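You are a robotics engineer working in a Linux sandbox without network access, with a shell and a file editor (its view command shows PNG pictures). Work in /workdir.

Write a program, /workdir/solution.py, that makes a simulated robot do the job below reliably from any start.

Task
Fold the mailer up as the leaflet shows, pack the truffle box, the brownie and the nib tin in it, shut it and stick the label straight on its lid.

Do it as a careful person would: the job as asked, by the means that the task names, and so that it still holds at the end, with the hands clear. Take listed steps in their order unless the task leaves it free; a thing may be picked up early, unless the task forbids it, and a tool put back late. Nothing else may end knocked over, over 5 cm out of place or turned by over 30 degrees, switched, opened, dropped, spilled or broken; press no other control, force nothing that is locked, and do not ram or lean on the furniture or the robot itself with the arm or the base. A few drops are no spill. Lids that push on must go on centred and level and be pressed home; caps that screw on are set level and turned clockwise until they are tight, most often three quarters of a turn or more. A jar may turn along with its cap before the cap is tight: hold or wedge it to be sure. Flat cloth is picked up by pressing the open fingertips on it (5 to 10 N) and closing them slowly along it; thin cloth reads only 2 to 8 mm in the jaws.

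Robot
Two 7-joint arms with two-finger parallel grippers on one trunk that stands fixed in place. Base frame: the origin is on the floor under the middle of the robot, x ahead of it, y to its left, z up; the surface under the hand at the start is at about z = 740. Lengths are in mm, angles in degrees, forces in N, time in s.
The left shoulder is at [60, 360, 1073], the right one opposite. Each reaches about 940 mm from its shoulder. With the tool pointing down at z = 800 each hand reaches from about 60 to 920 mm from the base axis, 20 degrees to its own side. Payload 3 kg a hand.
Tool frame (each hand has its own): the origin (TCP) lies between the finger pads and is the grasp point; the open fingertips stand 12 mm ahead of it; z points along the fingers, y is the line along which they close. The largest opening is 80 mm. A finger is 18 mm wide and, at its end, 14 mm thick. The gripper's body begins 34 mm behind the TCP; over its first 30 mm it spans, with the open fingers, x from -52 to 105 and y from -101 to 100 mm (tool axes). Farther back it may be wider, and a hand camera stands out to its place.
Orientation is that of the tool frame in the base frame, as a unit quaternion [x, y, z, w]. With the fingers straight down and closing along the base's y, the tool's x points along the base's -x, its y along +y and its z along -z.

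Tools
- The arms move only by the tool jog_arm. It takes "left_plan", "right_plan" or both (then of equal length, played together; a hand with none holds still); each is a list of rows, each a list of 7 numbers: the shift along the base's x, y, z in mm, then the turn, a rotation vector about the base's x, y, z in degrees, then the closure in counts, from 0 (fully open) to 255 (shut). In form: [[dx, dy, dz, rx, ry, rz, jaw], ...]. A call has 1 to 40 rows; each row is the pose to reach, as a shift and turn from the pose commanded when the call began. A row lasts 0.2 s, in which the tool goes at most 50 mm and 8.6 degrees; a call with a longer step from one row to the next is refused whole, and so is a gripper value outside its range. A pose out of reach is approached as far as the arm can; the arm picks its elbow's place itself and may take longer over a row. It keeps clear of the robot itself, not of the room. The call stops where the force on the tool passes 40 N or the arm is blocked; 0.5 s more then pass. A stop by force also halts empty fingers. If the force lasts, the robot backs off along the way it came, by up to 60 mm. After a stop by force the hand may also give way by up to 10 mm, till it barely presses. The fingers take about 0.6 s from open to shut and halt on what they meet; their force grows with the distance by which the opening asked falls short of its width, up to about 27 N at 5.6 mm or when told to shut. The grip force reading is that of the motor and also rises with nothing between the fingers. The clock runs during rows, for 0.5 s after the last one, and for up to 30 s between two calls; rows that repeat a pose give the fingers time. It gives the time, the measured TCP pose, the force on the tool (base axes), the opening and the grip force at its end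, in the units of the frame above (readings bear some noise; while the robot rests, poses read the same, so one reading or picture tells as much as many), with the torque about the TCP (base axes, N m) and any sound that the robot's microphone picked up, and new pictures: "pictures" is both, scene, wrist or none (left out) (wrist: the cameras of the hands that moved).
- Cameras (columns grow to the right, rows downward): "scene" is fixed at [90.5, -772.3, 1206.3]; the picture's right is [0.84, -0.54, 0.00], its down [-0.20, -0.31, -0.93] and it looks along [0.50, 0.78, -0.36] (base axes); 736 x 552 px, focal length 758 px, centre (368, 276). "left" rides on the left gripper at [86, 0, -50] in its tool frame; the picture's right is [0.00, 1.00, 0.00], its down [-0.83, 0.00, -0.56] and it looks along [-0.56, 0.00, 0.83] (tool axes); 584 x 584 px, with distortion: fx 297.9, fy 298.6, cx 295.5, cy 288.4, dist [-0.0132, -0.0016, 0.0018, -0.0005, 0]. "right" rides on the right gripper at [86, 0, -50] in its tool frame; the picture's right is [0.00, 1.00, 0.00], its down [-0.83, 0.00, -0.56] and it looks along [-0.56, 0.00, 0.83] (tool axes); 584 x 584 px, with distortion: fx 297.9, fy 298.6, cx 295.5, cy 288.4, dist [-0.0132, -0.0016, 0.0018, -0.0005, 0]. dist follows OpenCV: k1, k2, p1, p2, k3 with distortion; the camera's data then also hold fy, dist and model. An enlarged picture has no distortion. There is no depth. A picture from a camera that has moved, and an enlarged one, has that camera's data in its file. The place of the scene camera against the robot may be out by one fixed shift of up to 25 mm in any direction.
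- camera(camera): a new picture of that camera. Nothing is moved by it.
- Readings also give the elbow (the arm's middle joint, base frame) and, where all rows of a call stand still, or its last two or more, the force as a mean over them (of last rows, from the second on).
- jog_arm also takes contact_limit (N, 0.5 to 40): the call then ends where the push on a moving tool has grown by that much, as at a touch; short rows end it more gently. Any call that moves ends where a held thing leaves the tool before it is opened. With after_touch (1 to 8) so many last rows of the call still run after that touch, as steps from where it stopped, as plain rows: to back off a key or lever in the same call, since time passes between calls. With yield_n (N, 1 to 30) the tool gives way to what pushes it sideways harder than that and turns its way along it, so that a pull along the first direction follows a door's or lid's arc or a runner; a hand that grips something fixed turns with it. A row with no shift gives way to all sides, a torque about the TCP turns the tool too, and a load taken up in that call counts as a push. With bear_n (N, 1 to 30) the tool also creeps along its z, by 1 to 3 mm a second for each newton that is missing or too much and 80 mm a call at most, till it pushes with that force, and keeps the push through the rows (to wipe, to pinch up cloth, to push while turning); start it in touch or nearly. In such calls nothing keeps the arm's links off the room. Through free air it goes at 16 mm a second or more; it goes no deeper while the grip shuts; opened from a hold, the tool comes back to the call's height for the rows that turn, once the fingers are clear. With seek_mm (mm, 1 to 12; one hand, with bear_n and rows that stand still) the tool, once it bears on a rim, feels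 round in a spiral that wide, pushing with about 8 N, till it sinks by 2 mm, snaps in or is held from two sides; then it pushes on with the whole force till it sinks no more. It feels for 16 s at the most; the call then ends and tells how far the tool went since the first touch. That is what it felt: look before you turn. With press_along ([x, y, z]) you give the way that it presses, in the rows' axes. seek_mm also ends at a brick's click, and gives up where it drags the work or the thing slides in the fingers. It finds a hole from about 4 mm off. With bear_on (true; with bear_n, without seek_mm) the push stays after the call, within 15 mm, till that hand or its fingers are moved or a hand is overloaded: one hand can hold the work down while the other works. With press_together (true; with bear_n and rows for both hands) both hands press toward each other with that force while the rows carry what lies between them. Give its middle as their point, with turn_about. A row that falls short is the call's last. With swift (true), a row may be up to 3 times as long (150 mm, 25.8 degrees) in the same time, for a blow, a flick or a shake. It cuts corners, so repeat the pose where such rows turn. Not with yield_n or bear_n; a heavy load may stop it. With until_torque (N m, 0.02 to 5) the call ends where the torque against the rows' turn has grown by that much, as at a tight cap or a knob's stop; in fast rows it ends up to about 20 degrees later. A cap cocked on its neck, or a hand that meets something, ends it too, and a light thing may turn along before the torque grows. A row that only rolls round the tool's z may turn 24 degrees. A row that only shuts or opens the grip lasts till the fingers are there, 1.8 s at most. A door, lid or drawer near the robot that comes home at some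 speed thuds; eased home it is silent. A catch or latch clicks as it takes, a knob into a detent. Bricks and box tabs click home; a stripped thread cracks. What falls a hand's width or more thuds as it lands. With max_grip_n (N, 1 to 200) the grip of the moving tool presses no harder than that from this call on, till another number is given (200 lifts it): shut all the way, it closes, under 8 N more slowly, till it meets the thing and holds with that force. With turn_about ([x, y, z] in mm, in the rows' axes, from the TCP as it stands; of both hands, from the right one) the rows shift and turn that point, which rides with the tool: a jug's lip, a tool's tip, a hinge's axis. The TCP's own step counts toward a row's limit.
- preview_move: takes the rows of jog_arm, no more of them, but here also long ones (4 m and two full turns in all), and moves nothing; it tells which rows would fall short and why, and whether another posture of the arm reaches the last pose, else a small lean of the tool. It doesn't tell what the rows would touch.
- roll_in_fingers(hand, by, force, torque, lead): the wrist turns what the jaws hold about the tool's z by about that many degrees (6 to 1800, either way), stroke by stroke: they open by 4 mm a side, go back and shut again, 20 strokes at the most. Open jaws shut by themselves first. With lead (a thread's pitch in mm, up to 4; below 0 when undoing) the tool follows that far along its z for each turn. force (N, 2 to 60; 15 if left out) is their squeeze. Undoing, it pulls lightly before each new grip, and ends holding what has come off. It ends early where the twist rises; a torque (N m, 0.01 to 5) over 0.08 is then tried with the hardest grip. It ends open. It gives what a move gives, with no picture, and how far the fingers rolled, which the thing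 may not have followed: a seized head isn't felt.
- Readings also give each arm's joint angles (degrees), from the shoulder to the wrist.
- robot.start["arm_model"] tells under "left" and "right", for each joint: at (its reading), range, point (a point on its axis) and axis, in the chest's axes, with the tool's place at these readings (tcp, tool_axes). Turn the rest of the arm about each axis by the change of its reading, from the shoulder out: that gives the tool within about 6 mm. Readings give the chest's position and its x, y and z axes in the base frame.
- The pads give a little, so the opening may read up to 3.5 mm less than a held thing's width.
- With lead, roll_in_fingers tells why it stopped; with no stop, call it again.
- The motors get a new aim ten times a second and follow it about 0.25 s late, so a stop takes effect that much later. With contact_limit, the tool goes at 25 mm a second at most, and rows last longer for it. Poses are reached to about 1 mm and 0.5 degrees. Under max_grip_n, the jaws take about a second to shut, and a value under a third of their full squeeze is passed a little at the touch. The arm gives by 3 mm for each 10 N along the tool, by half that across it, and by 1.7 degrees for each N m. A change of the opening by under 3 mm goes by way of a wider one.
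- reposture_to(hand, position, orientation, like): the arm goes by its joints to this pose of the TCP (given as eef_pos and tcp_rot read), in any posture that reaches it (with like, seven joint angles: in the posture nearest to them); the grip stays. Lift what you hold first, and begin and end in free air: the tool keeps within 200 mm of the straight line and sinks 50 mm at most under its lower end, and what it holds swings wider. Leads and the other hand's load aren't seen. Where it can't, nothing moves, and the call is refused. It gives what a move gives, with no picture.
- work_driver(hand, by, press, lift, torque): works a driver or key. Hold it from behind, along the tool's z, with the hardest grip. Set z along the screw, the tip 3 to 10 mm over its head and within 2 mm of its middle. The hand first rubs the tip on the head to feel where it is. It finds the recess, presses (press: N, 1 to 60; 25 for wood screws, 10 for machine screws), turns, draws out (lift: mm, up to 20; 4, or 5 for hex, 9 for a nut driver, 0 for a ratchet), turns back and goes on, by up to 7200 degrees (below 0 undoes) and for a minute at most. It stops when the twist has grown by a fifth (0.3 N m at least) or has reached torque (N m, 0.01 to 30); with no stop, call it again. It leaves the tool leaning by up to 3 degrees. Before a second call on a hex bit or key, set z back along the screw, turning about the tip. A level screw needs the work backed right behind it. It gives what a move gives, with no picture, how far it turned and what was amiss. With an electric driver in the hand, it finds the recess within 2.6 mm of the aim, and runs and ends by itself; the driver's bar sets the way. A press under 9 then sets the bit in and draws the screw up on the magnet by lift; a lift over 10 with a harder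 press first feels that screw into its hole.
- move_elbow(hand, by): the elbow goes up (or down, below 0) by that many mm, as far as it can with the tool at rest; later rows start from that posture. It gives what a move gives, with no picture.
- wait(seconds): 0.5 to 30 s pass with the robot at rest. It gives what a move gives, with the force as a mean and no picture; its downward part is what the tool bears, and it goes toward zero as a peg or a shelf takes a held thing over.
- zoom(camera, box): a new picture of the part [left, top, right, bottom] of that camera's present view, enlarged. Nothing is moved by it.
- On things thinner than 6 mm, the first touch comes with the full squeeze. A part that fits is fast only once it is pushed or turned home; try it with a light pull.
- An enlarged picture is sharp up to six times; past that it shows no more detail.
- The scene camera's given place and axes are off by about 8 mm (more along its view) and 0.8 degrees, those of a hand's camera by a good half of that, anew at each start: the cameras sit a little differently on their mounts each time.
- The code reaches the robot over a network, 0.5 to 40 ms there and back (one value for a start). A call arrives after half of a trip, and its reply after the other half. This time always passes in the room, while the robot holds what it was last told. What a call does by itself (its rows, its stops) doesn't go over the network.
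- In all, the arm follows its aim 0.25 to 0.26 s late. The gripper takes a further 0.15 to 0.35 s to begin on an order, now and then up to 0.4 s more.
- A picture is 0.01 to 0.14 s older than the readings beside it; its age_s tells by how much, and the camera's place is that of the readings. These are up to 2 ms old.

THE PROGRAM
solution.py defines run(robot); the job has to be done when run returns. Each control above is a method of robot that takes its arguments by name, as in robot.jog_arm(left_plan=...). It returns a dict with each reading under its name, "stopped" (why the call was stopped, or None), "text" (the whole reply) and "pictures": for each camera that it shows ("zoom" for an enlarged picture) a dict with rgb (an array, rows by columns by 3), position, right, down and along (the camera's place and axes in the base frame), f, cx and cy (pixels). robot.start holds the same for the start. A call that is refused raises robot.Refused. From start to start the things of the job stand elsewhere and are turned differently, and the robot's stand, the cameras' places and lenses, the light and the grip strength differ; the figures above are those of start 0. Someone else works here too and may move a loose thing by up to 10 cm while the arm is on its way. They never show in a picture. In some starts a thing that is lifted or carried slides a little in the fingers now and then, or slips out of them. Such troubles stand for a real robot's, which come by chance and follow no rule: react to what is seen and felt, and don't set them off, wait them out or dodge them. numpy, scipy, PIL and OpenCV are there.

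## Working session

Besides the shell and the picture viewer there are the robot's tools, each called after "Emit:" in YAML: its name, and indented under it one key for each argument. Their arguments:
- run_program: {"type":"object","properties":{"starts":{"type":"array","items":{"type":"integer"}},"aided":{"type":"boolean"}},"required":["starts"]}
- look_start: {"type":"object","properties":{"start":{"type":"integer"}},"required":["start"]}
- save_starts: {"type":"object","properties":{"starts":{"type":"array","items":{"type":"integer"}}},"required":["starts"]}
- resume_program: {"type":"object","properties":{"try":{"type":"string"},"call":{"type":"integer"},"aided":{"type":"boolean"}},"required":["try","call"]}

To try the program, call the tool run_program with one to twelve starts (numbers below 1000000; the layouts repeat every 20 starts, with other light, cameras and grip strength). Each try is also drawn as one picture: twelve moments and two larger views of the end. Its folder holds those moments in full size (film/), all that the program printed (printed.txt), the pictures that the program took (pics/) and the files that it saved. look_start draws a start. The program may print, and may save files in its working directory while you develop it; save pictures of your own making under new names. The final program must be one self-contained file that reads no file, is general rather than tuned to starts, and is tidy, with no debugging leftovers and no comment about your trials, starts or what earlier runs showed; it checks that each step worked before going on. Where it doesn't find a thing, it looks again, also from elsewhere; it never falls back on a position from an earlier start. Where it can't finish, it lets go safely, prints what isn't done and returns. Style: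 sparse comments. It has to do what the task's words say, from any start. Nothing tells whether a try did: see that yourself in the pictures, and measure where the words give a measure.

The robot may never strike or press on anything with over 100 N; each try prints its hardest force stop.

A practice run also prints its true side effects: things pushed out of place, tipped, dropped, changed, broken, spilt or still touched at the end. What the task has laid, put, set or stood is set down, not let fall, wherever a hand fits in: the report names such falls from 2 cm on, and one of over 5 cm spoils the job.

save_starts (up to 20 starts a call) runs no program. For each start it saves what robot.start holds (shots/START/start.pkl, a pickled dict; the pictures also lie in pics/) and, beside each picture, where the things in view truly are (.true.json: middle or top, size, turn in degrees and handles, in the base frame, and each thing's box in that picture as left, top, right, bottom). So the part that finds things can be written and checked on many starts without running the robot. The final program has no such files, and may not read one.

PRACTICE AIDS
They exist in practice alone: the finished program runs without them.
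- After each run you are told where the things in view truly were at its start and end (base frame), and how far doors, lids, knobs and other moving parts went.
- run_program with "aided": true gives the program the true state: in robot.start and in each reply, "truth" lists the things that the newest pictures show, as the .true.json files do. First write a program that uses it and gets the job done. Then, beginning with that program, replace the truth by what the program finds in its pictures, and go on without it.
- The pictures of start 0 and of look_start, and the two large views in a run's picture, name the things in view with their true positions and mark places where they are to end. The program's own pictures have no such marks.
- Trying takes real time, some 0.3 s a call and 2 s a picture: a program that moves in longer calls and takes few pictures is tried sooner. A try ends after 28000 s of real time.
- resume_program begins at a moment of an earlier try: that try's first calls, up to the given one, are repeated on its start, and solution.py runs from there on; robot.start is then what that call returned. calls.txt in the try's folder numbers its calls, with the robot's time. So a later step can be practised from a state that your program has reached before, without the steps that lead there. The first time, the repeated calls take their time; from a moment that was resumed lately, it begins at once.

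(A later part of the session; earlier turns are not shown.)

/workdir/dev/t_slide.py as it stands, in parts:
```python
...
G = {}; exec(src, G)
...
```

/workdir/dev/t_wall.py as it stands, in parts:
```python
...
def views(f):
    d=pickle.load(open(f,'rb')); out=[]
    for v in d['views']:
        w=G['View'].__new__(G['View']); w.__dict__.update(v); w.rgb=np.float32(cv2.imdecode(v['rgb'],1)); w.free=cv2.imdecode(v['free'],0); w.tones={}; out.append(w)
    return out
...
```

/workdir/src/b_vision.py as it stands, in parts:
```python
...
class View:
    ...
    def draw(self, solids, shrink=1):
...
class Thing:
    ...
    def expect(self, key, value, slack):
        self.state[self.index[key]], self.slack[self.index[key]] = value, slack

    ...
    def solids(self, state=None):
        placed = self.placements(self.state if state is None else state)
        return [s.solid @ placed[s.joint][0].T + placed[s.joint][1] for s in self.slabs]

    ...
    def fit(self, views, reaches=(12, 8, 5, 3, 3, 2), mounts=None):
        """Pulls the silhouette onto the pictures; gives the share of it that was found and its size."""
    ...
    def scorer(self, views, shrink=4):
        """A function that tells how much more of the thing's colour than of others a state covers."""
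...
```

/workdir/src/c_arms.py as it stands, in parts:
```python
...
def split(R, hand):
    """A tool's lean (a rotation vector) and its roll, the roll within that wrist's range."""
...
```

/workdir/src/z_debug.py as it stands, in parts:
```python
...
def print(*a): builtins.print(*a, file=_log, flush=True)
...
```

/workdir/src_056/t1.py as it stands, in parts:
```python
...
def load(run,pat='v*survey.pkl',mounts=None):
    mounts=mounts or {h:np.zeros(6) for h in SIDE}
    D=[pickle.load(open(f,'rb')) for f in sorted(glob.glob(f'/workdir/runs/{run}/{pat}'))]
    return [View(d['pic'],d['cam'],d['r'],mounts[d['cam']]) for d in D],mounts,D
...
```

```bash
cd /workdir; cat src/b_vision.py; cat src/z_debug.py
```

```text
# ---------------------------------------------------------------- seeing

HAND_BODY = [block((-31, 31), (-100, 100), (-100, -34)), block((-52, -29), (-20, 20), (-110, -43)),
             block((-45, 45), (-45, 45), (-260, -100)), block((30, 110), (-18, 18), (-100, -44))]


def finger_blocks(width):
    out = []
    for s in (1, -1):
        pad = s * width / 2, s * (width / 2 + 15)
        out.append(block((-10, 10), pad, (-14, TIP + 1), 2))
        out.append(np.vstack([block((-11, 11), pad, (-14, -6), 2),
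                              block((-13, 13), (s * (6 + width / 4), s * (42 + width / 3)), (-40, -34), 2)]))
    return out


class View:
    """A hand camera's picture without distortion, and which of its pixels the robot hides."""

    def __init__(self, picture, hand, readings, mount):
        self.K = np.array([[picture['f'], 0, picture['cx']], [0, picture['fy'], picture['cy']], [0, 0, 1]])
        self.rgb = cv2.undistort(np.float32(picture['rgb']), self.K, vec(*picture['dist']))
        self.given = vec(*picture['position']), np.c_[picture['right'], picture['down'], picture['along']]
        self.hand, self.mount, self.tones = hand, mount, {}
        self.free = np.zeros(self.rgb.shape[:2], np.uint8)
        self.free[6:525, 6:-6] = 1
        for h in SIDE:
            p, R = vec(*readings[h + '_eef_pos']), Rotation.from_quat(readings[h + '_tcp_rot']).as_matrix()
            blocks = finger_blocks(readings[h + '_grip_width']) + (HAND_BODY if h != hand else [])
            self.hide([b @ R.T + p for b in blocks])
            if h != hand:
                forearm = np.linspace(p - 207 * R[:, 2], readings[h + '_elbow'], 8)
                self.hide([np.vstack([q + block(*[(-55, 55)] * 3, 2) for q in forearm])])

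    def pose(self):
        p, R = self.given
        return p + R @ self.mount[:3], R @ rotmat(self.mount[3:])

    def to_camera(self, points):
        p, R = self.pose()
        return (points - p) @ R

    def pixels(self, q):
        return q @ self.K[:2].T / np.maximum(q[..., 2:], 1)

    def draw(self, solids, shrink=1):
        mask = np.zeros([n // shrink for n in self.free.shape], np.uint8)
        p, R = self.pose()
        for solid in solids:
            q = (solid - p) @ R
            q = q[q[:, 2] > 8]
            if len(q) > 2:
                px = np.clip((self.pixels(q) + .5) / shrink - .5, -4000, 4000)
                cv2.fillConvexPoly(mask, cv2.convexHull(np.int32(px * 8)), 1, shift=3)
        return mask

    def hide(self, solids):
        self.free = self.free * (1 - cv2.dilate(self.draw(solids), np.ones((11, 11))))

    def without(self, *things):
        view = copy.copy(self)
        view.hide([solid for thing in things for solid in thing.solids()])
        return view

    def tone(self, colour):
        if colour not in self.tones:
            self.tones[colour] = np.float32(colour(*cv2.GaussianBlur(self.rgb, (0, 0), .7).transpose(2, 0, 1)))
        return self.tones[colour]


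def sample(image, px):
    px = np.float32(px)
    return cv2.remap(np.float32(image), px[..., 0], px[..., 1], cv2.INTER_LINEAR)


# Each tone is about 1 on its thing and about 0 around it.
def brown(r, g, b):
    return np.clip((r - b) / (r + b + 20) / .27, -.3, 1.2)


def pink(r, g, b):
    return np.clip((r + b - 2 * g) / (r + b + 2 * g + 40) / .13, -.2, 1.2)


def yellow(r, g, b):
    return np.clip(((g - b) / (g + b + 20) - .2) / .33, -.2, 1.2)


def green(r, g, b):
    return np.clip(((g - r) / (g + r + 20) + .1) / .32, -.4, 1.4)


def white(r, g, b):
    grey = np.minimum(np.minimum(r, g), b)
    return np.clip((grey - .6 * np.median(grey)) / (250 - .6 * np.median(grey)) * 1.2, -.2, 1.2)


def paper(r, g, b):
    grey = np.minimum(np.minimum(r, g), b)
    table = np.median(grey[grey > 60])
    return np.clip(np.maximum(.2 + (grey - table) / max(min(255, 1.55 * table) - table, 20), brown(r, g, b) - .25), -.2, 1.2)


def dark(r, g, b):
    grey = np.maximum(np.maximum(r, g), b)
    return np.clip(2.2 - 2.2 * grey / np.median(grey), -.2, 1.2)


def pale(r, g, b):
    return 1 - brown(r, g, b)


class Slab:
    """A convex piece of a thing, with points along the rims of its two faces."""

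    def __init__(self, outline, low, high, joint=None, spacing=5):
        self.outline = np.float32(outline)
        self.joint, self.high = joint, high
        corners = np.c_[self.outline, np.zeros(len(outline))]
        rims = []
        for a, b in zip(corners, np.roll(corners, -1, 0)):
            length = np.linalg.norm(b - a)
            n = max(1, round(length / spacing))
            along = (b - a) / length
            side = np.cross(along, UP)
            side *= np.sign(side @ (a - corners.mean(0)))
            for k in range(n):
                p = a + (b - a) * (k + .5) / n
                rims += [(p + low * UP, along, side, -UP), (p + high * UP, along, side, UP)]
        self.rims = np.array(rims)
        self.solid = np.vstack([corners + low * UP, corners + high * UP, self.rims[::3, 0]])


class Thing:
    """Slabs on hinges. The state is x, y, yaw, z and the hinges' angles; slack is how far each may be off."""

    def __init__(self, name, colour, slabs, hinges=None):
        self.name, self.colour, self.slabs, self.hinges = name, colour, slabs, hinges or {}
        self.index = {k: i for i, k in enumerate(['x', 'y', 'yaw', 'z', *self.hinges])}
        self.state = np.zeros(len(self.index))
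        self.slack = np.zeros(len(self.index))
        self.doubt = np.zeros(len(self.index))

    def __getitem__(self, key):
        return self.state[self.index[key]]

    def expect(self, key, value, slack):
        self.state[self.index[key]], self.slack[self.index[key]] = value, slack

    @property
    def frame(self):
        return Frame(*self.state[:3])

    def placements(self, state):
        F = Frame(*state[:3])
        out = {None: (F.R, F.origin + state[3] * UP)}
        for (name, (parent, pivot, axis)), angle in zip(self.hinges.items(), state[4:]):
            R, p = out[parent]
            Q = rotmat(axis * angle)
            out[name] = R @ Q, p + R @ (pivot - Q @ pivot)
        return out

    def solids(self, state=None):
        placed = self.placements(self.state if state is None else state)
        return [s.solid @ placed[s.joint][0].T + placed[s.joint][1] for s in self.slabs]

    def rims(self):
        """Rim points with their directions, and how each moves with the state."""
        placed = self.placements(self.state)
        rims, motions = [], []
        for slab in self.slabs:
            R, p = placed[slab.joint]
            rim = slab.rims @ R.T
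            rim[:, 0] += p
            motion = np.zeros((len(rim), len(self.state), 3))
            motion[:, [0, 1, 3]] = np.eye(3)
            motion[:, 2] = np.radians(np.cross(UP, rim[:, 0] - placed[None][1]))
            joint = slab.joint
            while joint:
                parent, pivot, axis = self.hinges[joint]
                R, p = placed[parent]
                motion[:, self.index[joint]] = np.radians(np.cross(R @ axis, rim[:, 0] - p - R @ pivot))
                joint = parent
            rims.append(rim)
            motions.append(motion)
        return np.vstack(rims), np.vstack(motions)

    def edges(self, view, reach):
        """Pixel gaps from the model's silhouette to the picture's, with their derivatives."""
        rims, motions = self.rims()
        R = view.pose()[1]
        q = view.to_camera(rims[:, 0])
        along, side, face = (rims[:, i] @ R for i in (1, 2, 3))
        normal = np.cross(q, along)
        a, b = (normal * side).sum(1), (normal * face).sum(1)
        normal *= (np.sign(a + b) / np.maximum(np.hypot(normal[:, 0], normal[:, 1]), 1e-6))[:, None]
        px, out = view.pixels(q), normal[:, :2]
        probe = px[:, None] + out[:, None] * vec(-4, 0, 2.5, 5)[:, None]
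        keep = (a * b > 0) & (q[:, 2] > 25) & (sample(view.free, probe).min(1) > .9)
        keep &= sample(view.draw(self.solids()), probe[:, 2:]).max(1) < .3
        if not keep.any():
            return np.zeros(0), np.zeros(0), np.zeros((0, len(self.state) + 6)), np.zeros(0)
        q, px, out, normal = q[keep], px[keep], out[keep], normal[keep]
        offsets = steps(reach + 2, .5)
        line = px[:, None] + out[:, None] * offsets[:, None]
        profile = sample(view.tone(self.colour), line)
        n = len(offsets) - 3
        drop = sum(profile[:, 3 - k:n - k] - profile[:, 3 + k:n + k] for k in (1, 2, 3)) / 3
        drop *= sample(view.free, line[:, 3:-3]) > .9
        offsets = offsets[3:-3]
        best = 1 + np.argmax((drop * (1 - .5 * (offsets / (reach + 1)) ** 2))[:, 1:-1], 1)
        before, peak, after = (drop[np.arange(len(best)), best + k] for k in (-1, 0, 1))
        gap = offsets[best] + np.clip(.25 * (after - before) / np.maximum(2 * peak - before - after, 1e-4), -.5, .5)
        gain = normal * view.K[0, 0] / q[:, 2:]
        slope = np.c_[np.einsum('nk,njk->nj', gain @ R.T, motions[keep]), -gain, np.radians(np.cross(gain, q))]
        noise = np.hypot(1.2, view.K[0, 0] / q[:, 2] * 1.2)
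        return gap, np.clip(peak / .15 - .6, 0, 1), slope, noise

    def fit(self, views, reaches=(12, 8, 5, 3, 3, 2), mounts=None):
        """Pulls the silhouette onto the pictures; gives the share of it that was found and its size."""
        n = len(self.state)
        spread = np.r_[self.slack, np.tile(vec(4, 4, 7, .4, .4, .4) if mounts else np.full(6, 1e-4), 2)]
        moved = np.zeros(n + 12)
        for reach in reaches:
            H = np.diag(1 / np.maximum(spread, 1e-4) ** 2)
            g, found, total = -H @ moved, 0, 0
            for view in views:
                gap, sure, slope, noise = self.edges(view, reach)
                cols = np.r_[:n, n + 6 * (view.hand == 'right') + np.arange(6)]
                weight = sure / (1 + (gap / (noise * reach / 4)) ** 2) ** 2 / noise ** 2
                H[np.ix_(cols, cols)] += slope.T @ (slope * weight[:, None])
                g[cols] += slope.T @ (gap * weight)
                found += ((sure > .3) & (np.abs(gap) < .9 * noise)).sum()
                total += len(gap)
            step = np.linalg.solve(H, g)
            moved += step
            self.state += step[:n]
            for i, hand in enumerate(mounts or ()):
                mounts[hand] += step[n + 6 * i:n + 6 * i + 6]
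        self.doubt = np.sqrt(np.diag(np.linalg.inv(H))[:n])
        return found / max(total, 1), total

    def scorer(self, views, shrink=4):
        """A function that tells how much more of the thing's colour than of others a state covers."""
        maps = [cv2.resize(np.clip(3 * v.tone(self.colour) - 1.8, -1, 1) * v.free, None,
                           fx=1 / shrink, fy=1 / shrink, interpolation=cv2.INTER_AREA) for v in views]

        def score(state):
            solids = self.solids(state)
            return sum((m * v.draw(solids, shrink)).sum() for v, m in zip(views, maps))
        return score

    def scan(self, score, **spans):
        """Tries every mix of the given changes of the state and keeps the best."""
        changes = np.zeros((np.prod([len(s) for s in spans.values()]), len(self.state)))
        for key, grid in zip(spans, np.meshgrid(*spans.values())):
            changes[:, self.index[key]] = grid.ravel()
        self.state = max(self.state + changes[np.argsort(np.abs(changes).sum(1))], key=score).copy()

    def search(self, views, period=360, cell=3.):
        """Finds the thing anywhere on the table by its top face; gives how well that matched, up to 2."""
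        height = max(s.high for s in self.slabs)
        x, y = np.meshgrid(np.arange(140, 1050, cell), np.arange(-680, 680, cell), indexing='ij')
        ground = np.stack([x, y, np.full_like(x, TABLE + height + self['z'])], -1)
        total, count = np.zeros_like(x), np.full_like(x, .3)
        for view in views:
            q = view.to_camera(ground)
            px = view.pixels(q)
            seen = (sample(view.free, px) > .9) & (q[..., 2] > 20)
            total += seen * np.clip(4 * sample(view.tone(self.colour), px) - 2, -1, 1)
            count += seen
        mosaic = np.float32(total / count)
        radius = max(np.linalg.norm(s.outline, axis=1).max() for s in self.slabs)
        half, best = int(radius / cell) + 7, -9
        for yaw in np.arange(0, period, min(15, 900 / radius)):
            shape = np.zeros((2 * half + 1,) * 2, np.float32)
            for slab in self.slabs:
                cv2.fillConvexPoly(shape, np.int32((slab.outline @ rz(yaw)[1::-1, :2].T / cell + half) * 8), 1, shift=3)
            ring = cv2.dilate(shape, cv2.getStructuringElement(cv2.MORPH_ELLIPSE, (13, 13))) - shape
            match = cv2.filter2D(mosaic, -1, shape / shape.sum() - ring / ring.sum(), borderType=cv2.BORDER_CONSTANT)
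            at = np.unravel_index(match.argmax(), match.shape)
            if match[at] > best:
                best, self.state[:3] = match[at], (x[at], y[at], wrap(yaw, period))
        return best


def make_mailer():
    hinges, slabs = {}, [Slab(rectangle(-56.5, 56.5, -98, 98), 0, 3)]

    def panel(name, parent, pivot, outward, outline):
        hinges[name] = parent, vec(*pivot, 1.5), np.cross(vec(*outward, 0), UP)
        slabs.append(Slab(outline, 0, 3, name))

    corner = [(259 + 22 * sin(a), 59.5 + 22 * cos(a)) for a in (0, 22.5, 45, 67.5, 90)]
    panel('front', None, (-56.5, 0), (-1, 0), rectangle(-116.5, -56.5, -94.7, 94.7))
    panel('back', None, (56.5, 0), (1, 0), rectangle(56.5, 117.5, -94.7, 94.7))
    panel('lid', 'back', (117.5, 0), (1, 0), rectangle(117.5, 227, -87, 87))
    panel('tuck', 'lid', (227, 0), (1, 0), [(227, 81.5), *corner, *[(u, -v) for u, v in corner[::-1]], (227, -81.5)])
    ear = [(2.8, 94.7), (58.3, 94.7), (56.5, 122), (42.5, 146), (2.8, 146)]
    wing = [(3, 0), (5, 10), (10, 20), (20, 32), (33, 43), (48, 51), (84, 51), (103, 0)]
    for side, s in SIDE.items():
        for wall, e in (('front', -1), ('back', 1)):
            panel(f'{side} {wall} ear', wall, (0, 94.7 * s), (0, s), [(e * (56.5 + h), v * s) for h, v in ear])
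        panel(f'{side} wing', 'lid', (0, 87 * s), (0, s), [(117.5 + a, (87 + d) * s) for a, d in wing])
        panel(f'{side} outer', None, (0, 98 * s), (0, s), rectangle(-57, 57, 98 * s, 159.3 * s))
        panel(f'{side} top', f'{side} outer', (0, 159.3 * s), (0, s), rectangle(-55, 55, 159.3 * s, 166 * s))
        panel(f'{side} inner', f'{side} top', (0, 166 * s), (0, s), [(-53, 166 * s), (53, 166 * s), (50, 226 * s), (-50, 226 * s)])
    thing = Thing('mailer', brown, slabs, hinges)
    thing.slack[:3] = 20, 20, 10
    return thing


def make_block(name, colour, length, width, height, z=0, axis=(0, 1, 0)):
    outline = rectangle(-length / 2, length / 2, -width / 2, width / 2)
    if length == width:
        outline = [(width / 2 * cos(a), width / 2 * sin(a)) for a in range(0, 360, 15)]
    hinge = {'tilt': (None, vec(0, 0, height / 2), vec(*axis))}
    thing = Thing(name, colour, [Slab(outline, 0, height, 'tilt')], hinge)
    thing.expect('z', z, 0)
    thing.slack[:3] = 10, 10, 10 * (length != width)
    return thing


def make_leaflet():
    hinge = {'lean': (None, vec(0, 0, 0), vec(0, -1, 0))}
    thing = Thing('leaflet', paper, [Slab(rectangle(0, 315, -210, 210), 0, 1, 'lean', 12)], hinge)
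    thing.expect('lean', 57.5, 2)
    thing.slack[:3] = 20, 20, 10
    return thing


def steps(reach, step):
    n = int(reach / step + .5)
    return step * np.arange(-n, n + 1)


def ground_lines(views, x, y):
    """For each row of a grid on the table, how strongly the shade changes across it."""
    total, count = 0, 20
    for view in views:
        q = view.to_camera(np.stack([x, y, np.full_like(x, TABLE)], -1))
        px = view.pixels(q)
        seen = (sample(view.free, px) > .9) & (q[..., 2] > 20)
        seen, shade = seen[4:] & seen[:-4], np.log(sample(view.rgb, px) + 20)
        total = total + (np.minimum(np.abs(shade[4:] - shade[:-4]).sum(2), .4) * seen).sum(1)
        count = count + seen.sum(1)
    return total / count


def table_edge(views, nearest):
    """The x of the table's front edge, which lies about where the blank comes nearest to the robot."""
    x, y = np.meshgrid(np.arange(nearest - 100, nearest + 40), steps(450, 10), indexing='ij')
    lines = ground_lines(views, x, y)
    strong = x[2:-2, 0][lines > np.median(lines[-25:]) + .11]
    return strong.max() - 2 if len(strong) else nearest


def left_wall(views, edge):
    """The y at which the table ends on the left, as far as that matters."""
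    x, y = np.meshgrid(np.arange(edge + 30, edge + 430, 5.), np.arange(480, 720, 1.5))
    lines = ground_lines(views, x, y)
    return min(y[2:-2, 0][lines > np.median(lines[:25]) + .17], default=680) + 10


import sys, pickle, builtins, time
np.set_printoptions(precision=1, suppress=True, linewidth=220)
_log = open('log.txt', 'w'); _said = {}; _truth = {}; _n = [0]
def print(*a): builtins.print(*a, file=_log, flush=True)
NAMES = {'front': 'front wall', 'back': 'back wall', 'lid': 'lid', 'tuck': 'tuck flap', **{f'{s} {a}': f'{s} {c}' for s in SIDE for a, c in (('front ear', 'front ear'), ('back ear', 'back ear'), ('wing', 'lid wing'), ('outer', 'outer wall'), ('top', 'wall top'), ('inner', 'inner wall'))}}
def _short(k): return ''.join(w[0] for w in k.split()[:-1]) + k.split()[-1][:3].title()
def _where():
    f = sys._getframe(2)
    while f.f_code.co_name in ('call', '_call', 'play', 'both', 'go', 'bear', 'press', 'shift', 'skim', 'feel', 'hold_down', 'let_go', 'view', '<listcomp>', '_look', 'look', 'look_again', 'seen', '_fit', '_view'): f = f.f_back
    return f'{f.f_code.co_name}+{f.f_lineno - f.f_code.co_firstlineno}'
def _take(r):
    for t in r.get('truth') or (): _truth[t['name']] = t
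_call0 = Arms.call
def _call(b, name, **k):
    r0 = b.readings; r = _call0(b, name, **k); _n[0] += 1; _take(r)
    if name == 'camera': return r
    if name in ('move_elbow', 'reposture_to'): h = k['hand']; print('   elbow', h, np.int32(r0[h + '_joint angles'][:3]), np.int32(r[h + '_joint angles']), np.int32(r[h + '_elbow']), 'tcp', vec(*r[h + '_eef_pos']) - r0[h + '_eef_pos'], f"{r['clock'] - r0['clock']:.1f}s", '!!WOUND' * int(b.wound_up(h)))
    if b.readings['left_elbow'][1] > b.wall - 115: print('   !!ELBOW', np.int32(b.readings['left_elbow']), b.wall)
    t = f"[{_n[0]}] {_where()}" + ('' if name == 'jog_arm' else ' ' + name)
    for h in SIDE:
        f = b.force(h)
        if h + '_plan' not in k and h in b.pressing: t += f" ({h[0]}{f.round().astype(int)})"
        if h + '_plan' in k: t += f" {h[0]}" + (f"F={f.round().astype(int)}" if np.linalg.norm(f) > 2.5 else '') + (f" w={b.width(h):.1f}" if k[h + '_plan'][-1][6] > 160 and b.width(h) > .5 and abs(b.width(h) - 80 * (1 - k[h + '_plan'][-1][6] / 255)) > .6 else '')
    for key, n in NAMES.items():
        a = _truth.get('mailer ' + n, {}).get('now')
        if a is not None and abs(a - _said.get(key, 0)) > 2.9: t += f' {_short(key)}={a:.0f}'; _said[key] = a
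    for n in ('mailer', 'small beech board', 'label feeder', 'mailer leaflet', 'brownie', 'truffle box', 'nib tin', 'label'):
        m = _truth.get(n)
        if m:
            p = vec(*m['centre'], wrap(m['yaw'] + 90), m['tilt'])
            if n in _said and np.abs(p - _said[n]).max() > 2.5: t += f" {n.split()[-1][:5]}{p.astype(int)}"; _said[n] = p
            _said.setdefault(n, p)
    t += ''.join(' ~' + l for l in r['text'].split('\n') if 'heard' in l) + ''.join(' !!LEAN ' + l for l in r['text'].split('\n') if 'leant' in l)
    if r.get('stopped'): t += ' !!STOP ' + r['stopped'][:110] + ''.join(f" {b.pose(h)[0].round()} {np.round(b.readings[h + '_joint angles'])}" for h in SIDE if h + '_plan' in k)
    print(re.sub(r'\[ +', '[', re.sub(' +', ' ', t))); return r
Arms.call = _call
_arrive0 = Arms.arrive
def _arrive(b, h, p, R, borne):
    q, Q = b.pose(h)
    if not borne and (np.linalg.norm(q - p) > 9 or np.linalg.norm(rotvec(Q @ R.T)) > 4) and np.linalg.norm(b.force(h)) < 12: print('  !!SHORT', h, p.round(), (q - p).round(), rotvec(Q @ R.T).round(), np.round(b.readings[h + '_joint angles']), [l for l in b.readings['text'].split('\n') if ':' not in l[:24] or 'row' in l])
    _arrive0(b, h, p, R, borne)
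Arms.arrive = _arrive
_view0 = Arms.view; _views = []
def _view(b, h):
    v = _view0(b, h); _views.append(v); v.n = _n[0]; return v
Arms.view = _view
_fit0 = Thing.fit
def _fit(t, views, *a):
    before = t.state.copy(), t.slack.copy(); r = _fit0(t, views, *a)
    m = _truth.get({'board': 'small beech board', 'leaflet': 'x'}.get(t.name, t.name)); s = f'   fit {t.name} {_where()} {r[0]:.2f}/{r[1]} {t.state[:3].round()}'
    if m:
        e = t.state[:3] - vec(*m['centre'][:2], m['yaw'] + 90); e[2] = wrap(e[2], 360 if t.name == 'mailer' else 180) * (t.name != 'nib tin'); s += f' err{e}' + ' !!ERR' * int(np.abs(e).max() > 3.2)
        if t.slack[3]: s += f" z{t['z'] + TABLE - m['foot_top_z'][0]:.1f} tilt{t['tilt']:.0f}/{m['tilt']}"
    for key, n in NAMES.items() if t.name == 'mailer' else ():
        a = _truth.get('mailer ' + n, {}).get('now')
        if a is not None and (abs(a - t[key]) > 4 or t.slack[t.index[key]] >= 10): s += f' {_short(key)}={t[key]:.0f}/{a:.0f}'
    print(re.sub(r'\[ +', '[', re.sub(' +', ' ', s)))
    for v in views[-2:] if len(views) < 3 else ():
        im = np.uint8(np.clip(v.rgb[..., ::-1], 0, 255)).copy(); im[v.free == 0] //= 2; k = v.draw(t.solids()); im[cv2.dilate(k, np.ones((3, 3))) > k] = 0, 255, 0
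        cv2.imwrite(f'o{v.n:03d}_{v.hand[0]}_{t.name[:3]}.jpg', im)
    pickle.dump(dict(name=t.name, before=before, after=t.state, truth=_truth, views=[{**{k: x for k, x in v.__dict__.items() if k != 'tones'}, 'rgb': cv2.imencode('.png', np.uint8(np.clip(v.rgb, 0, 255)))[1], 'free': cv2.imencode('.png', v.free)[1]} for v in views]), open(f'f{_n[0]:03d}_{t.name[:3]}.pkl', 'wb')) if len(views) < 3 or t.name == 'mailer' else 0
    return r
Thing.fit = _fit
_best0 = Job.best_place
def _best(b, tools, fav, shun=()):
    F = _best0(b, tools, fav, shun); pose = vec(*F.origin[:2], F.yaw)[None]; g = b.room(not shun); r = [stretch(h, F(*p), F.R @ R[:, 2]) for h, p, R in tools]
    print('   place', pose[0].round().astype(int), 'edge', round(b.edge), 'wall', b.wall, 'card', int(g(b.footprint(), pose)[0]), 'hand', min((int(g(HAND_POINTS @ R.T + vec(*p), pose)[0]), i) for i, (h, p, R) in enumerate(tools)), 'reach', int(min(r)), int(max(r)), *(['shun', min(int(np.linalg.norm(F(u, v, 0)[:2] - s) - l) for u, v, s, l in shun)] if shun else [])); return F
Job.best_place = _best
_dt0 = drag_tools
def drag_tools(b, poses):
    t = _dt0(b, poses); g = b.room()
    print('   place drag', poses[0].round(), poses[-1].round(), *((h[0], p[:2], round(split(Frame(*poses[12]).R @ R, h)[3]), int(g(HAND_POINTS @ R.T + p + 15 * UP, poses).min())) for h, (p, R) in t.items())); return t
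_sd0 = set_down
def set_down(b, thing):
    if OPT.get('astray') and thing.name == 'brownie': keep = BERTHS['brownie']; BERTHS['brownie'] = (OPT['astray'] * (1 if b.wall < 575 else -1), *keep[1:]); _sd0(b, thing); BERTHS['brownie'] = keep
    else: _sd0(b, thing)
def run(robot):
    b = Job(robot); _take(robot.start); todo = []
    def logged(what, stage):
        def go():
            print(f"=== {what} call {_n[0]} t={b.readings['clock']:.0f}")
            pickle.dump({k: v for k, v in b.__dict__.items() if k not in ('robot', 'readings', 'box', 'leaflet', 'board', 'label', 'feeder', 'goods')} | {'things': [(t.state, t.slack) for t in (b.box, b.leaflet, b.board, b.label, b.feeder, *b.goods)], 'clock': b.readings['clock'], 'what': what, 'n': _n[0]}, open(f's{_n[0]:03d}.pkl', 'wb'))
            if OPT.get('flip') and what == 'square up the mailer' and 'flipped' not in _said:
                _said['flipped'] = 1; park(b); b.unwind('left'); b.unwind('right'); clear_hands(b)
            return stage()
        return what, go
    todo = [logged(*s) for s in stages(b)][:OPT.get('stop', 99)]
    for d in RESUME:
        if abs(d['clock'] - robot.start['clock']) < 40 and np.linalg.norm(d['aim']['left'][0] - robot.start['left_eef_pos']) < 15:
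            for t, (s, k) in zip((b.box, b.leaflet, b.board, b.label, b.feeder, *b.goods), d.pop('things')): t.state, t.slack = s, k
            todo = todo[[w for w, _ in todo].index(d['what']):]; _n[0] = d['n']; b.__dict__.update(d); break
    try: work(b, todo)
    finally:
        M = _truth.get('mailer')
        if M:
            F = Frame(*M['centre'][:2], M['yaw'] + 90)
            print('END', f"t={b.readings['clock']:.0f}", *(f"{n[:3]}{F.local(vec(*_truth[n]['centre'])).round().astype(int)}{wrap(_truth[n]['yaw'] - M['yaw'], 180):.0f}" for n in ('brownie', 'truffle box', 'nib tin', 'label') if n in _truth), *(f"{_short(k)}={_truth['mailer ' + NAMES[k]]['now']:.0f}" for k in ('lid', 'tuck', 'left inner', 'right inner') if 'mailer ' + NAMES[k] in _truth))
```

```bash
cd /workdir; ./mk; cat S L; cat dev/ed2.py; cat dev/t_wall.py | head -40; ls runs | tail -15; ls runs/057_start201 | head -80; ls runs/057_start201/*.pkl | tail -30
```

```text
#!/bin/bash
# S run-number : summary of troubles
for d in runs/$1_start*; do echo "## $d"; grep -E 'Trouble|Could not|END|!!STOP|!!SHORT|!!WOUND|!!ELBOW|askew|LEAN|cut short|Error' $d/log.txt | sed -E 's/^\[//; s/ +/ /g; s/stopped in row/row/; s/the force on the tool passed its limit at 40 N \(the readings are from after the.*/F40/; s/Trouble while trying to/TROUBLE/; s/; the commanded pose.*//' | cut -c1-${2:-170} | head -${3:-14}; done
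#!/bin/bash
# L run pattern-from pattern-to : condensed log
sed -n "/$2/,/$3/p" runs/$1/log.txt | grep -vE '^\[[0-9]+\] [a-z_]+\+[0-9]+( \([lr]\[[^]]*\]\))? [lr]( [lr])?( \([lr]\[[^]]*\]\))?$' | sed -E 's/fit mailer//; s/^\[//; s/ +/ /g; s/stopped in row/row/; s/the force on the tool passed its limit at 40 N \(the readings are from after the/F40/; s/Trouble while trying to/TROUBLE/' | cut -c1-${4:-150}
import re
def sub(f, a, b, n=1):
    f = '/workdir/src/' + f; s = open(f).read(); assert s.count(a) >= 1 and (n == 0 or s.count(a) == n), (f, a, s.count(a)); open(f, 'w').write(s.replace(a, b))
def fun(f, name, new):
    """replace a whole def"""
    f = '/workdir/src/' + f; s = open(f).read(); m = re.search(r'^( *)def ' + name + r'\(.*\n(?:(?:\1 .*)?\n)*', s, re.M); assert m, name
    tail = re.search(r'\n*$', m[0])[0]
    open(f, 'w').write(s[:m.start()] + (new.strip('\n') + tail if new else '') + s[m.end():])
from t_slide import *
import glob, cv2, os
W=[585,723,645,567,552,564,675,555,774,579,768,585,0,696,555,585,591,630,690,624]
def views(f):
    d=pickle.load(open(f,'rb')); out=[]
    for v in d['views']:
        w=G['View'].__new__(G['View']); w.__dict__.update(v); w.rgb=np.float32(cv2.imdecode(v['rgb'],1)); w.free=cv2.imdecode(v['free'],0); w.tones={}; out.append(w)
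    return out
if __name__=='__main__':
  for r in sorted(glob.glob('/workdir/runs/04[7-9]*')+glob.glob('/workdir/runs/05*')):
    if not os.path.exists(r+'/f012_mai.pkl') or not os.path.exists(r+'/s012.pkl'): continue
    try: b=load(r+'/s012.pkl')
    except Exception as e: print(r,e); continue
    V=[v.without(b.box,b.board,b.leaflet,*b.goods) for v in views(r+'/f012_mai.pkl')]
    x, y = np.meshgrid(np.arange(b.edge + 30, b.edge + 430, 5.), np.arange(480, 720, 1.5)); l=G['ground_lines'](V,x,y); l-=np.median(l[:25])
    print(r[-12:],W[int(r.split('start')[1])%20],G['left_wall'](V,b.edge),(100*l[:152].reshape(-1,8).max(1)).astype(int))
052_start172
053_start145
053_start149
054_start149
054_start153
055_start172
056_start165
056_start184
056_start189
056_start192
057_start201
057_start207
057_start210
057_start214
058_start19
calls.txt
f003_mai.pkl
f012_mai.pkl
f028_mai.pkl
f031_mai.pkl
f037_mai.pkl
f041_mai.pkl
f046_mai.pkl
f062_mai.pkl
f067_mai.pkl
f085_mai.pkl
f091_mai.pkl
f096_mai.pkl
f113_mai.pkl
f130_mai.pkl
f134_mai.pkl
f139_mai.pkl
f151_mai.pkl
f154_mai.pkl
f157_mai.pkl
f161_mai.pkl
f176_mai.pkl
f186_mai.pkl
f203_mai.pkl
f207_mai.pkl
f212_mai.pkl
f228_mai.pkl
f238_mai.pkl
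f255_bro.pkl
f257_bro.pkl
f265_mai.pkl
f267_bro.pkl
f273_bro.pkl
f274_mai.pkl
f280_bro.pkl
f281_mai.pkl
f286_tru.pkl
f288_tru.pkl
f296_mai.pkl
f298_tru.pkl
f304_tru.pkl
f305_mai.pkl
f310_nib.pkl
f312_nib.pkl
f331_mai.pkl
f335_nib.pkl
f337_nib.pkl
f345_mai.pkl
f347_nib.pkl
f353_nib.pkl
f354_mai.pkl
f359_mai.pkl
f373_mai.pkl
f377_mai.pkl
f390_mai.pkl
f393_mai.pkl
f396_mai.pkl
f400_mai.pkl
f405_mai.pkl
f410_mai.pkl
f422_mai.pkl
f430_mai.pkl
f461_mai.pkl
f471_mai.pkl
f474_mai.pkl
f479_mai.pkl
f499_mai.pkl
f509_mai.pkl
f513_mai.pkl
f518_mai.pkl
f539_mai.pkl
f549_mai.pkl
f553_mai.pkl
f558_mai.pkl
f585_mai.pkl
f595_mai.pkl
film
film.png
log.txt
o002_l_mai.jpg
runs/057_start201/f461_mai.pkl
runs/057_start201/f471_mai.pkl
runs/057_start201/f474_mai.pkl
runs/057_start201/f479_mai.pkl
runs/057_start201/f499_mai.pkl
runs/057_start201/f509_mai.pkl
runs/057_start201/f513_mai.pkl
runs/057_start201/f518_mai.pkl
runs/057_start201/f539_mai.pkl
runs/057_start201/f549_mai.pkl
runs/057_start201/f553_mai.pkl
runs/057_start201/f558_mai.pkl
runs/057_start201/f585_mai.pkl
runs/057_start201/f595_mai.pkl
runs/057_start201/s000.pkl
runs/057_start201/s012.pkl
runs/057_start201/s037.pkl
runs/057_start201/s087.pkl
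runs/057_start201/s151.pkl
runs/057_start201/s199.pkl
runs/057_start201/s251.pkl
runs/057_start201/s282.pkl
runs/057_start201/s306.pkl
runs/057_start201/s331.pkl
runs/057_start201/s355.pkl
runs/057_start201/s373.pkl
runs/057_start201/s390.pkl
runs/057_start201/s471.pkl
runs/057_start201/s509.pkl
runs/057_start201/s549.pkl
```

```bash
cd /workdir; grep -n 'shut+2[0-9]' runs/05[2-7]*/log.txt | grep fit | cut -c1-170; ./L 057_start201 'close_lid' 'Trouble' 170 | head -40; ./L 057_start210 'fold_tuck' 'Trouble' 190 | head -30
```

```text
runs/052_start153/log.txt:396: fit mailer shut+23 0.91/473 [385. 30. -1.] err[-0.2 0.3 -0.5] Lid=131/91
runs/052_start156/log.txt:337: fit mailer shut+23 0.91/429 [389. 9. -1.] err[0.1 0.6 -0.5] Lid=134/91
runs/056_start184/log.txt:347: fit mailer shut+23 0.67/418 [449. 7. -3.] err[3.4 2. 1.2] !!ERR Lid=95/91
runs/056_start189/log.txt:378: fit mailer shut+23 0.97/415 [422. 56. -11.] err[-1. 0.5 -0.3] Lid=132/91
runs/057_start201/log.txt:508: fit mailer shut+25 0.67/472 [434. 111. -6.] err[-0.8 0.1 -0.1] Lid=76/91
runs/057_start201/log.txt:546: fit mailer shut+25 0.65/458 [435. 111. -6.] err[-1.1 0.3 -0.1] Lid=68/91
runs/057_start201/log.txt:588: fit mailer shut+25 0.66/461 [435. 112. -6.] err[-0.6 0.7 -0.1] Lid=71/91
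runs/057_start201/log.txt:642: fit mailer shut+25 0.65/465 [436. 112. -6.] err[-1.3 0.6 -0.1] Lid=66/91
runs/057_start207/log.txt:553: fit mailer shut+25 0.90/456 [480. 15. -1.] err[0.5 1.8 -0.2] Lid=136/91
runs/057_start210/log.txt:514: fit mailer shut+25 0.88/511 [447. 171. -6.] err[0.4 2.6 0.4] Lid=84/91
442] close_lid+12 (l[-1 -1 20]) r Bac=89
444] close_lid+15 (l[0 0 21]) rF=[1 -1 3] Lid=46
446] close_lid+19 (l[0 0 20]) rF=[-1 2 3] Tuc=77
447] close_lid+19 (l[0 0 21]) r Lid=50 Tuc=92
448] close_lid+19 (l[-1 1 20]) rF=[-2 2 3] Tuc=106
449] close_lid+19 (l[-1 0 19]) rF=[-3 0 3] Lid=53 Tuc=115
450] close_lid+19 (l[0 1 20]) rF=[0 0 5]
451] close_lid+19 (l[-1 -1 20]) rF=[0 -1 8] Lid=61 Tuc=112
452] close_lid+20 (l[0 0 21]) rF=[1 -1 3] Lid=80 Tuc=99 tin[430 67 754 119 0]
453] close_lid+21 (l[0 0 20]) rF=[1 1 2] Lid=86 Tuc=93
455] close_lid+22 (l[0 0 19]) rF=[-1 -3 10] Lid=91 Tuc=88
456] close_lid+23 wait (l[-1 1 20]) (r[-2 -2 9])
 shut+25 0.67/472 [434. 111. -6.] err[-0.8 0.1 -0.1] Lid=76/91
TROUBLE shut the mailer: the lid does not stay shut
492] close_lid+22 (l[0 0 20]) rF=[-2 0 5]
493] close_lid+22 (l[1 1 19]) rF=[-4 -2 10]
494] close_lid+23 wait (l[0 0 19]) (r[-4 -2 10])
 shut+25 0.65/458 [435. 111. -6.] err[-1.1 0.3 -0.1] Lid=68/91
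TROUBLE shut the mailer: the lid does not stay shut
 elbow right [ 66 16 -20] [ 66 16 -20 111 6 54 -41] [ 148 -223 1351] tcp [-0.5 0.1 0.2] 0.8s 
521] close_lid+12 move_elbow (l[-4 0 22])
532] close_lid+22 (l[-2 0 21]) rF=[-1 -3 5]
533] close_lid+22 (l[-2 0 20]) rF=[-2 0 10]
534] close_lid+23 wait (l[-2 0 21]) (r[-2 -1 10])
 shut+25 0.66/461 [435. 112. -6.] err[-0.6 0.7 -0.1] Lid=71/91
TROUBLE shut the mailer: the lid does not stay shut
 elbow right [ 74 16 -28] [ 74 16 -28 111 9 53 -43] [ 142 -218 1353] tcp [-0.4 -0.2 0.1] 0.8s 
561] close_lid+12 move_elbow (l[-1 0 17])
 elbow right [ 79 19 -24] [ 79 19 -24 125 13 36 -38] [ 128 -189 1344] tcp [ 0.3 -0.1 0.3] 0.8s 
563] close_lid+15 move_elbow (l[0 -1 17])
 elbow right [ 78 20 -23] [ 78 20 -23 124 13 36 -39] [ 127 -187 1340] tcp [ 0. -0.1 0. ] 0.8s 
565] close_lid+16 move_elbow (l[-1 1 17])
 elbow right [ 75 23 -22] [ 75 23 -22 123 15 35 -41] [ 141 -181 1332] tcp [-0.1 0.1 0.3] 0.8s 
567] close_lid+19 move_elbow (l[0 0 17])
 elbow right [ 74 24 -22] [ 75 24 -22 122 15 35 -42] [ 142 -174 1329] tcp [-0.1 0.1 0.2] 0.8s 
569] close_lid+19 move_elbow (l[0 1 17])
 elbow right [ 73 26 -21] [ 73 26 -21 121 16 35 -43] [ 147 -170 1322] tcp [0. 0. 0.1] 0.8s 
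571] close_lid+19 move_elbow (l[1 0 17])
 elbow right [ 73 26 -21] [ 54 24 -2 121 2 33 -33] [ 182 -193 1324] tcp [-0.5 -0.2 -0.2] 1.3s 
573] close_lid+19 move_elbow (l[0 0 17])
406] fold_tuck+8 (l[-3 1 20]) r Bac=89
 fold_tuck+9 0.96/219 [449. 169. -5.] err[0.5 0.6 -0.2]
409] fold_tuck+12 (l[-1 1 20]) r w=3.0
410] fold_tuck+16 (l[-1 1 21]) rF=[-2 -1 4] w=2.9 Tuc=110 rWin=-6
411] fold_tuck+17 wait (l[0 0 21])
412] fold_tuck+18 (l[-1 1 20]) r w=2.9 Lid=7 Tuc=60 rWin=-1
413] fold_tuck+19 (l[0 1 21]) r Lid=2
414] fold_tuck+20 (l[-2 1 21]) r Bac=86
 fold_tuck+21 0.81/154 [448. 168. -5.] err[0.2 0.3 -0.2] Tuc=27/60
TROUBLE shut the mailer: the tuck flap does not stay bent
```

```bash
cd /workdir; cat dev/t_slide.py | head -30; cat dev/mont.py; ls runs/057_start201/o46*; python3 dev/mont.py 2>&1 | tail -2
```

```text
import sys, pickle, numpy as np
np.set_printoptions(precision=0, suppress=True, linewidth=200)
src = ''.join(open('/workdir/src/' + f).read() for f in 'a_base.py b_vision.py c_arms.py d_room.py e_fold.py f_pack.py g_main.py'.split())
G = {}; exec(src, G)
def load(f):
    d = pickle.load(open(f, 'rb')); b = G['Job'].__new__(G['Job'])
    class R: start = {h + k: v for h in ('left', 'right') for k, v in (('_eef_pos', [500, 0, 1000]), ('_tcp_rot', [0, 1, 0, 0]))}
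    b.__init__(R())
    for t, (s, k) in zip((b.box, b.leaflet, b.board, b.label, b.feeder, *b.goods), d.pop('things')): t.state, t.slack = s, k
    b.__dict__.update(d); return b
if __name__ == '__main__':
    b = load('/workdir/runs/052_start164/s030.pkl')
    for t in (b.box, b.leaflet, b.board, b.label, b.feeder): print(t.name, t.state[:4])
    goal = G['Frame'](475, -12, 5); poses = G['drag_path'](b, b.box.frame, goal); print(poses[::6])
    gaps = b.room(); mid = G['Frame'](*poses[12]); 
    for h, s in G['SIDE'].items():
        lean = mid.R.T @ G['ry'](12) @ G['rx'](-14 * s) @ G['DOWN']
        print(h, [(u, v * e, int(gaps(G['HAND_POINTS'] @ lean.T + (u, v * e, 15), poses).min())) for e in (1, -1) for u, v in ((87, 122), (-85, 105), (-85, 30), (170, 30), (170, 100), (0, 110), (0, 180), (140, 60), (87, 50))])
import sys, cv2, numpy as np
out, cols, scale = sys.argv[1], int(sys.argv[2]), float(sys.argv[3])
ims = [cv2.resize(cv2.imread(f), None, fx=scale, fy=scale, interpolation=cv2.INTER_AREA) for f in sys.argv[4:]]
h = max(i.shape[0] for i in ims); w = max(i.shape[1] for i in ims)
rows = (len(ims) + cols - 1) // cols
M = np.zeros((rows * h, cols * w, 3), np.uint8)
for k, (i, f) in enumerate(zip(ims, sys.argv[4:])):
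    y, x = k // cols * h, k % cols * w
    M[y:y + i.shape[0], x:x + i.shape[1]] = i
    cv2.putText(M, f.split('/')[-1][:-4], (x + 3, y + 14), 0, .45, (0, 255, 255), 1)
cv2.imwrite(out, M)
runs/057_start201/o460_l_mai.jpg
runs/057_start201/o461_r_mai.jpg
                       ~~~~~~~~^^^
IndexError: list index out of range
```

```bash
cd /workdir/dev; cat > t_shut.py <<'E'
from t_wall import *
cases=[('052_start153',),('052_start156',),('056_start184',),('056_start189',),('057_start201',),('057_start207',),('057_start210',)]
import re
ims=[]
for (r,) in cases:
    r='/workdir/runs/'+r; L=open(r+'/log.txt').read().split('\n')
    i=next(i for i,l in enumerate(L) if re.match(r' ?fit mailer shut\+2[35]',l))
    n=int(re.match(r'\[(\d+)\]',next(l for l in L[i::-1] if l.startswith('[')))[1])
    f=min((g for g in glob.glob(r+'/f*_mai.pkl') if int(g[-11:-8])>n),key=lambda g:int(g[-11:-8]))
    d=pickle.load(open(f,'rb')); V=views(f); box=G['make_mailer']()
    out=[]
    for lid in (90,85,80,75,70,60,45):
        box.state=d['after'].copy(); box.slack[:]=0; box.slack[:3]=3,3,2; box.expect('lid',lid,0); box.expect('back',90,1)
        sc=box.scorer(V)(box.state); s=box.fit(V); out.append(f'{lid}: {s[0]:.2f} {sc:.0f}')
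        if lid==90:
            for v in V:
                im=np.uint8(v.rgb[...,::-1]).copy(); im[v.free==0]//=2; k=v.draw(box.solids()); im[cv2.dilate(k,np.ones((3,3)))>k]=0,255,0; ims.append(im)
    print(f[14:],*out,sep=' | ')
for k,i in enumerate(ims): cv2.imwrite(f'/tmp/s{k:02d}.jpg',i)
E
python3 t_shut.py; python3 mont.py /tmp/m.jpg 4 .7 /tmp/s04.jpg /tmp/s05.jpg /tmp/s08.jpg /tmp/s09.jpg /tmp/s10.jpg /tmp/s11.jpg /tmp/s12.jpg /tmp/s13.jpg
```

```text
052_start153/f397_mai.pkl | 90: 0.87 3552 | 85: 0.81 3530 | 80: 0.72 3421 | 75: 0.66 3281 | 70: 0.62 3095 | 60: 0.61 2788 | 45: 0.63 2430
052_start156/f334_mai.pkl | 90: 0.91 2997 | 85: 0.91 2977 | 80: 0.75 2844 | 75: 0.63 2679 | 70: 0.65 2511 | 60: 0.65 2151 | 45: 0.68 1703
056_start184/f349_mai.pkl | 90: 0.91 4429 | 85: 0.91 4433 | 80: 0.70 4368 | 75: 0.64 4234 | 70: 0.65 4063 | 60: 0.67 3792 | 45: 0.72 3510
056_start189/f371_mai.pkl | 90: 0.95 4098 | 85: 0.91 4092 | 80: 0.81 4027 | 75: 0.71 3947 | 70: 0.70 3810 | 60: 0.71 3497 | 45: 0.76 3268
057_start201/f461_mai.pkl | 90: 0.97 3076 | 85: 0.96 3063 | 80: 0.76 2945 | 75: 0.65 2814 | 70: 0.65 2639 | 60: 0.65 2213 | 45: 0.68 1765
057_start207/f480_mai.pkl | 90: 0.88 4132 | 85: 0.88 4129 | 80: 0.73 4061 | 75: 0.63 3958 | 70: 0.60 3767 | 60: 0.61 3353 | 45: 0.66 2996
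057_start210/f459_mai.pkl | 90: 0.91 4313 | 85: 0.90 4306 | 80: 0.79 4249 | 75: 0.74 4183 | 70: 0.62 4049 | 60: 0.70 3745 | 45: 0.75 3552
```

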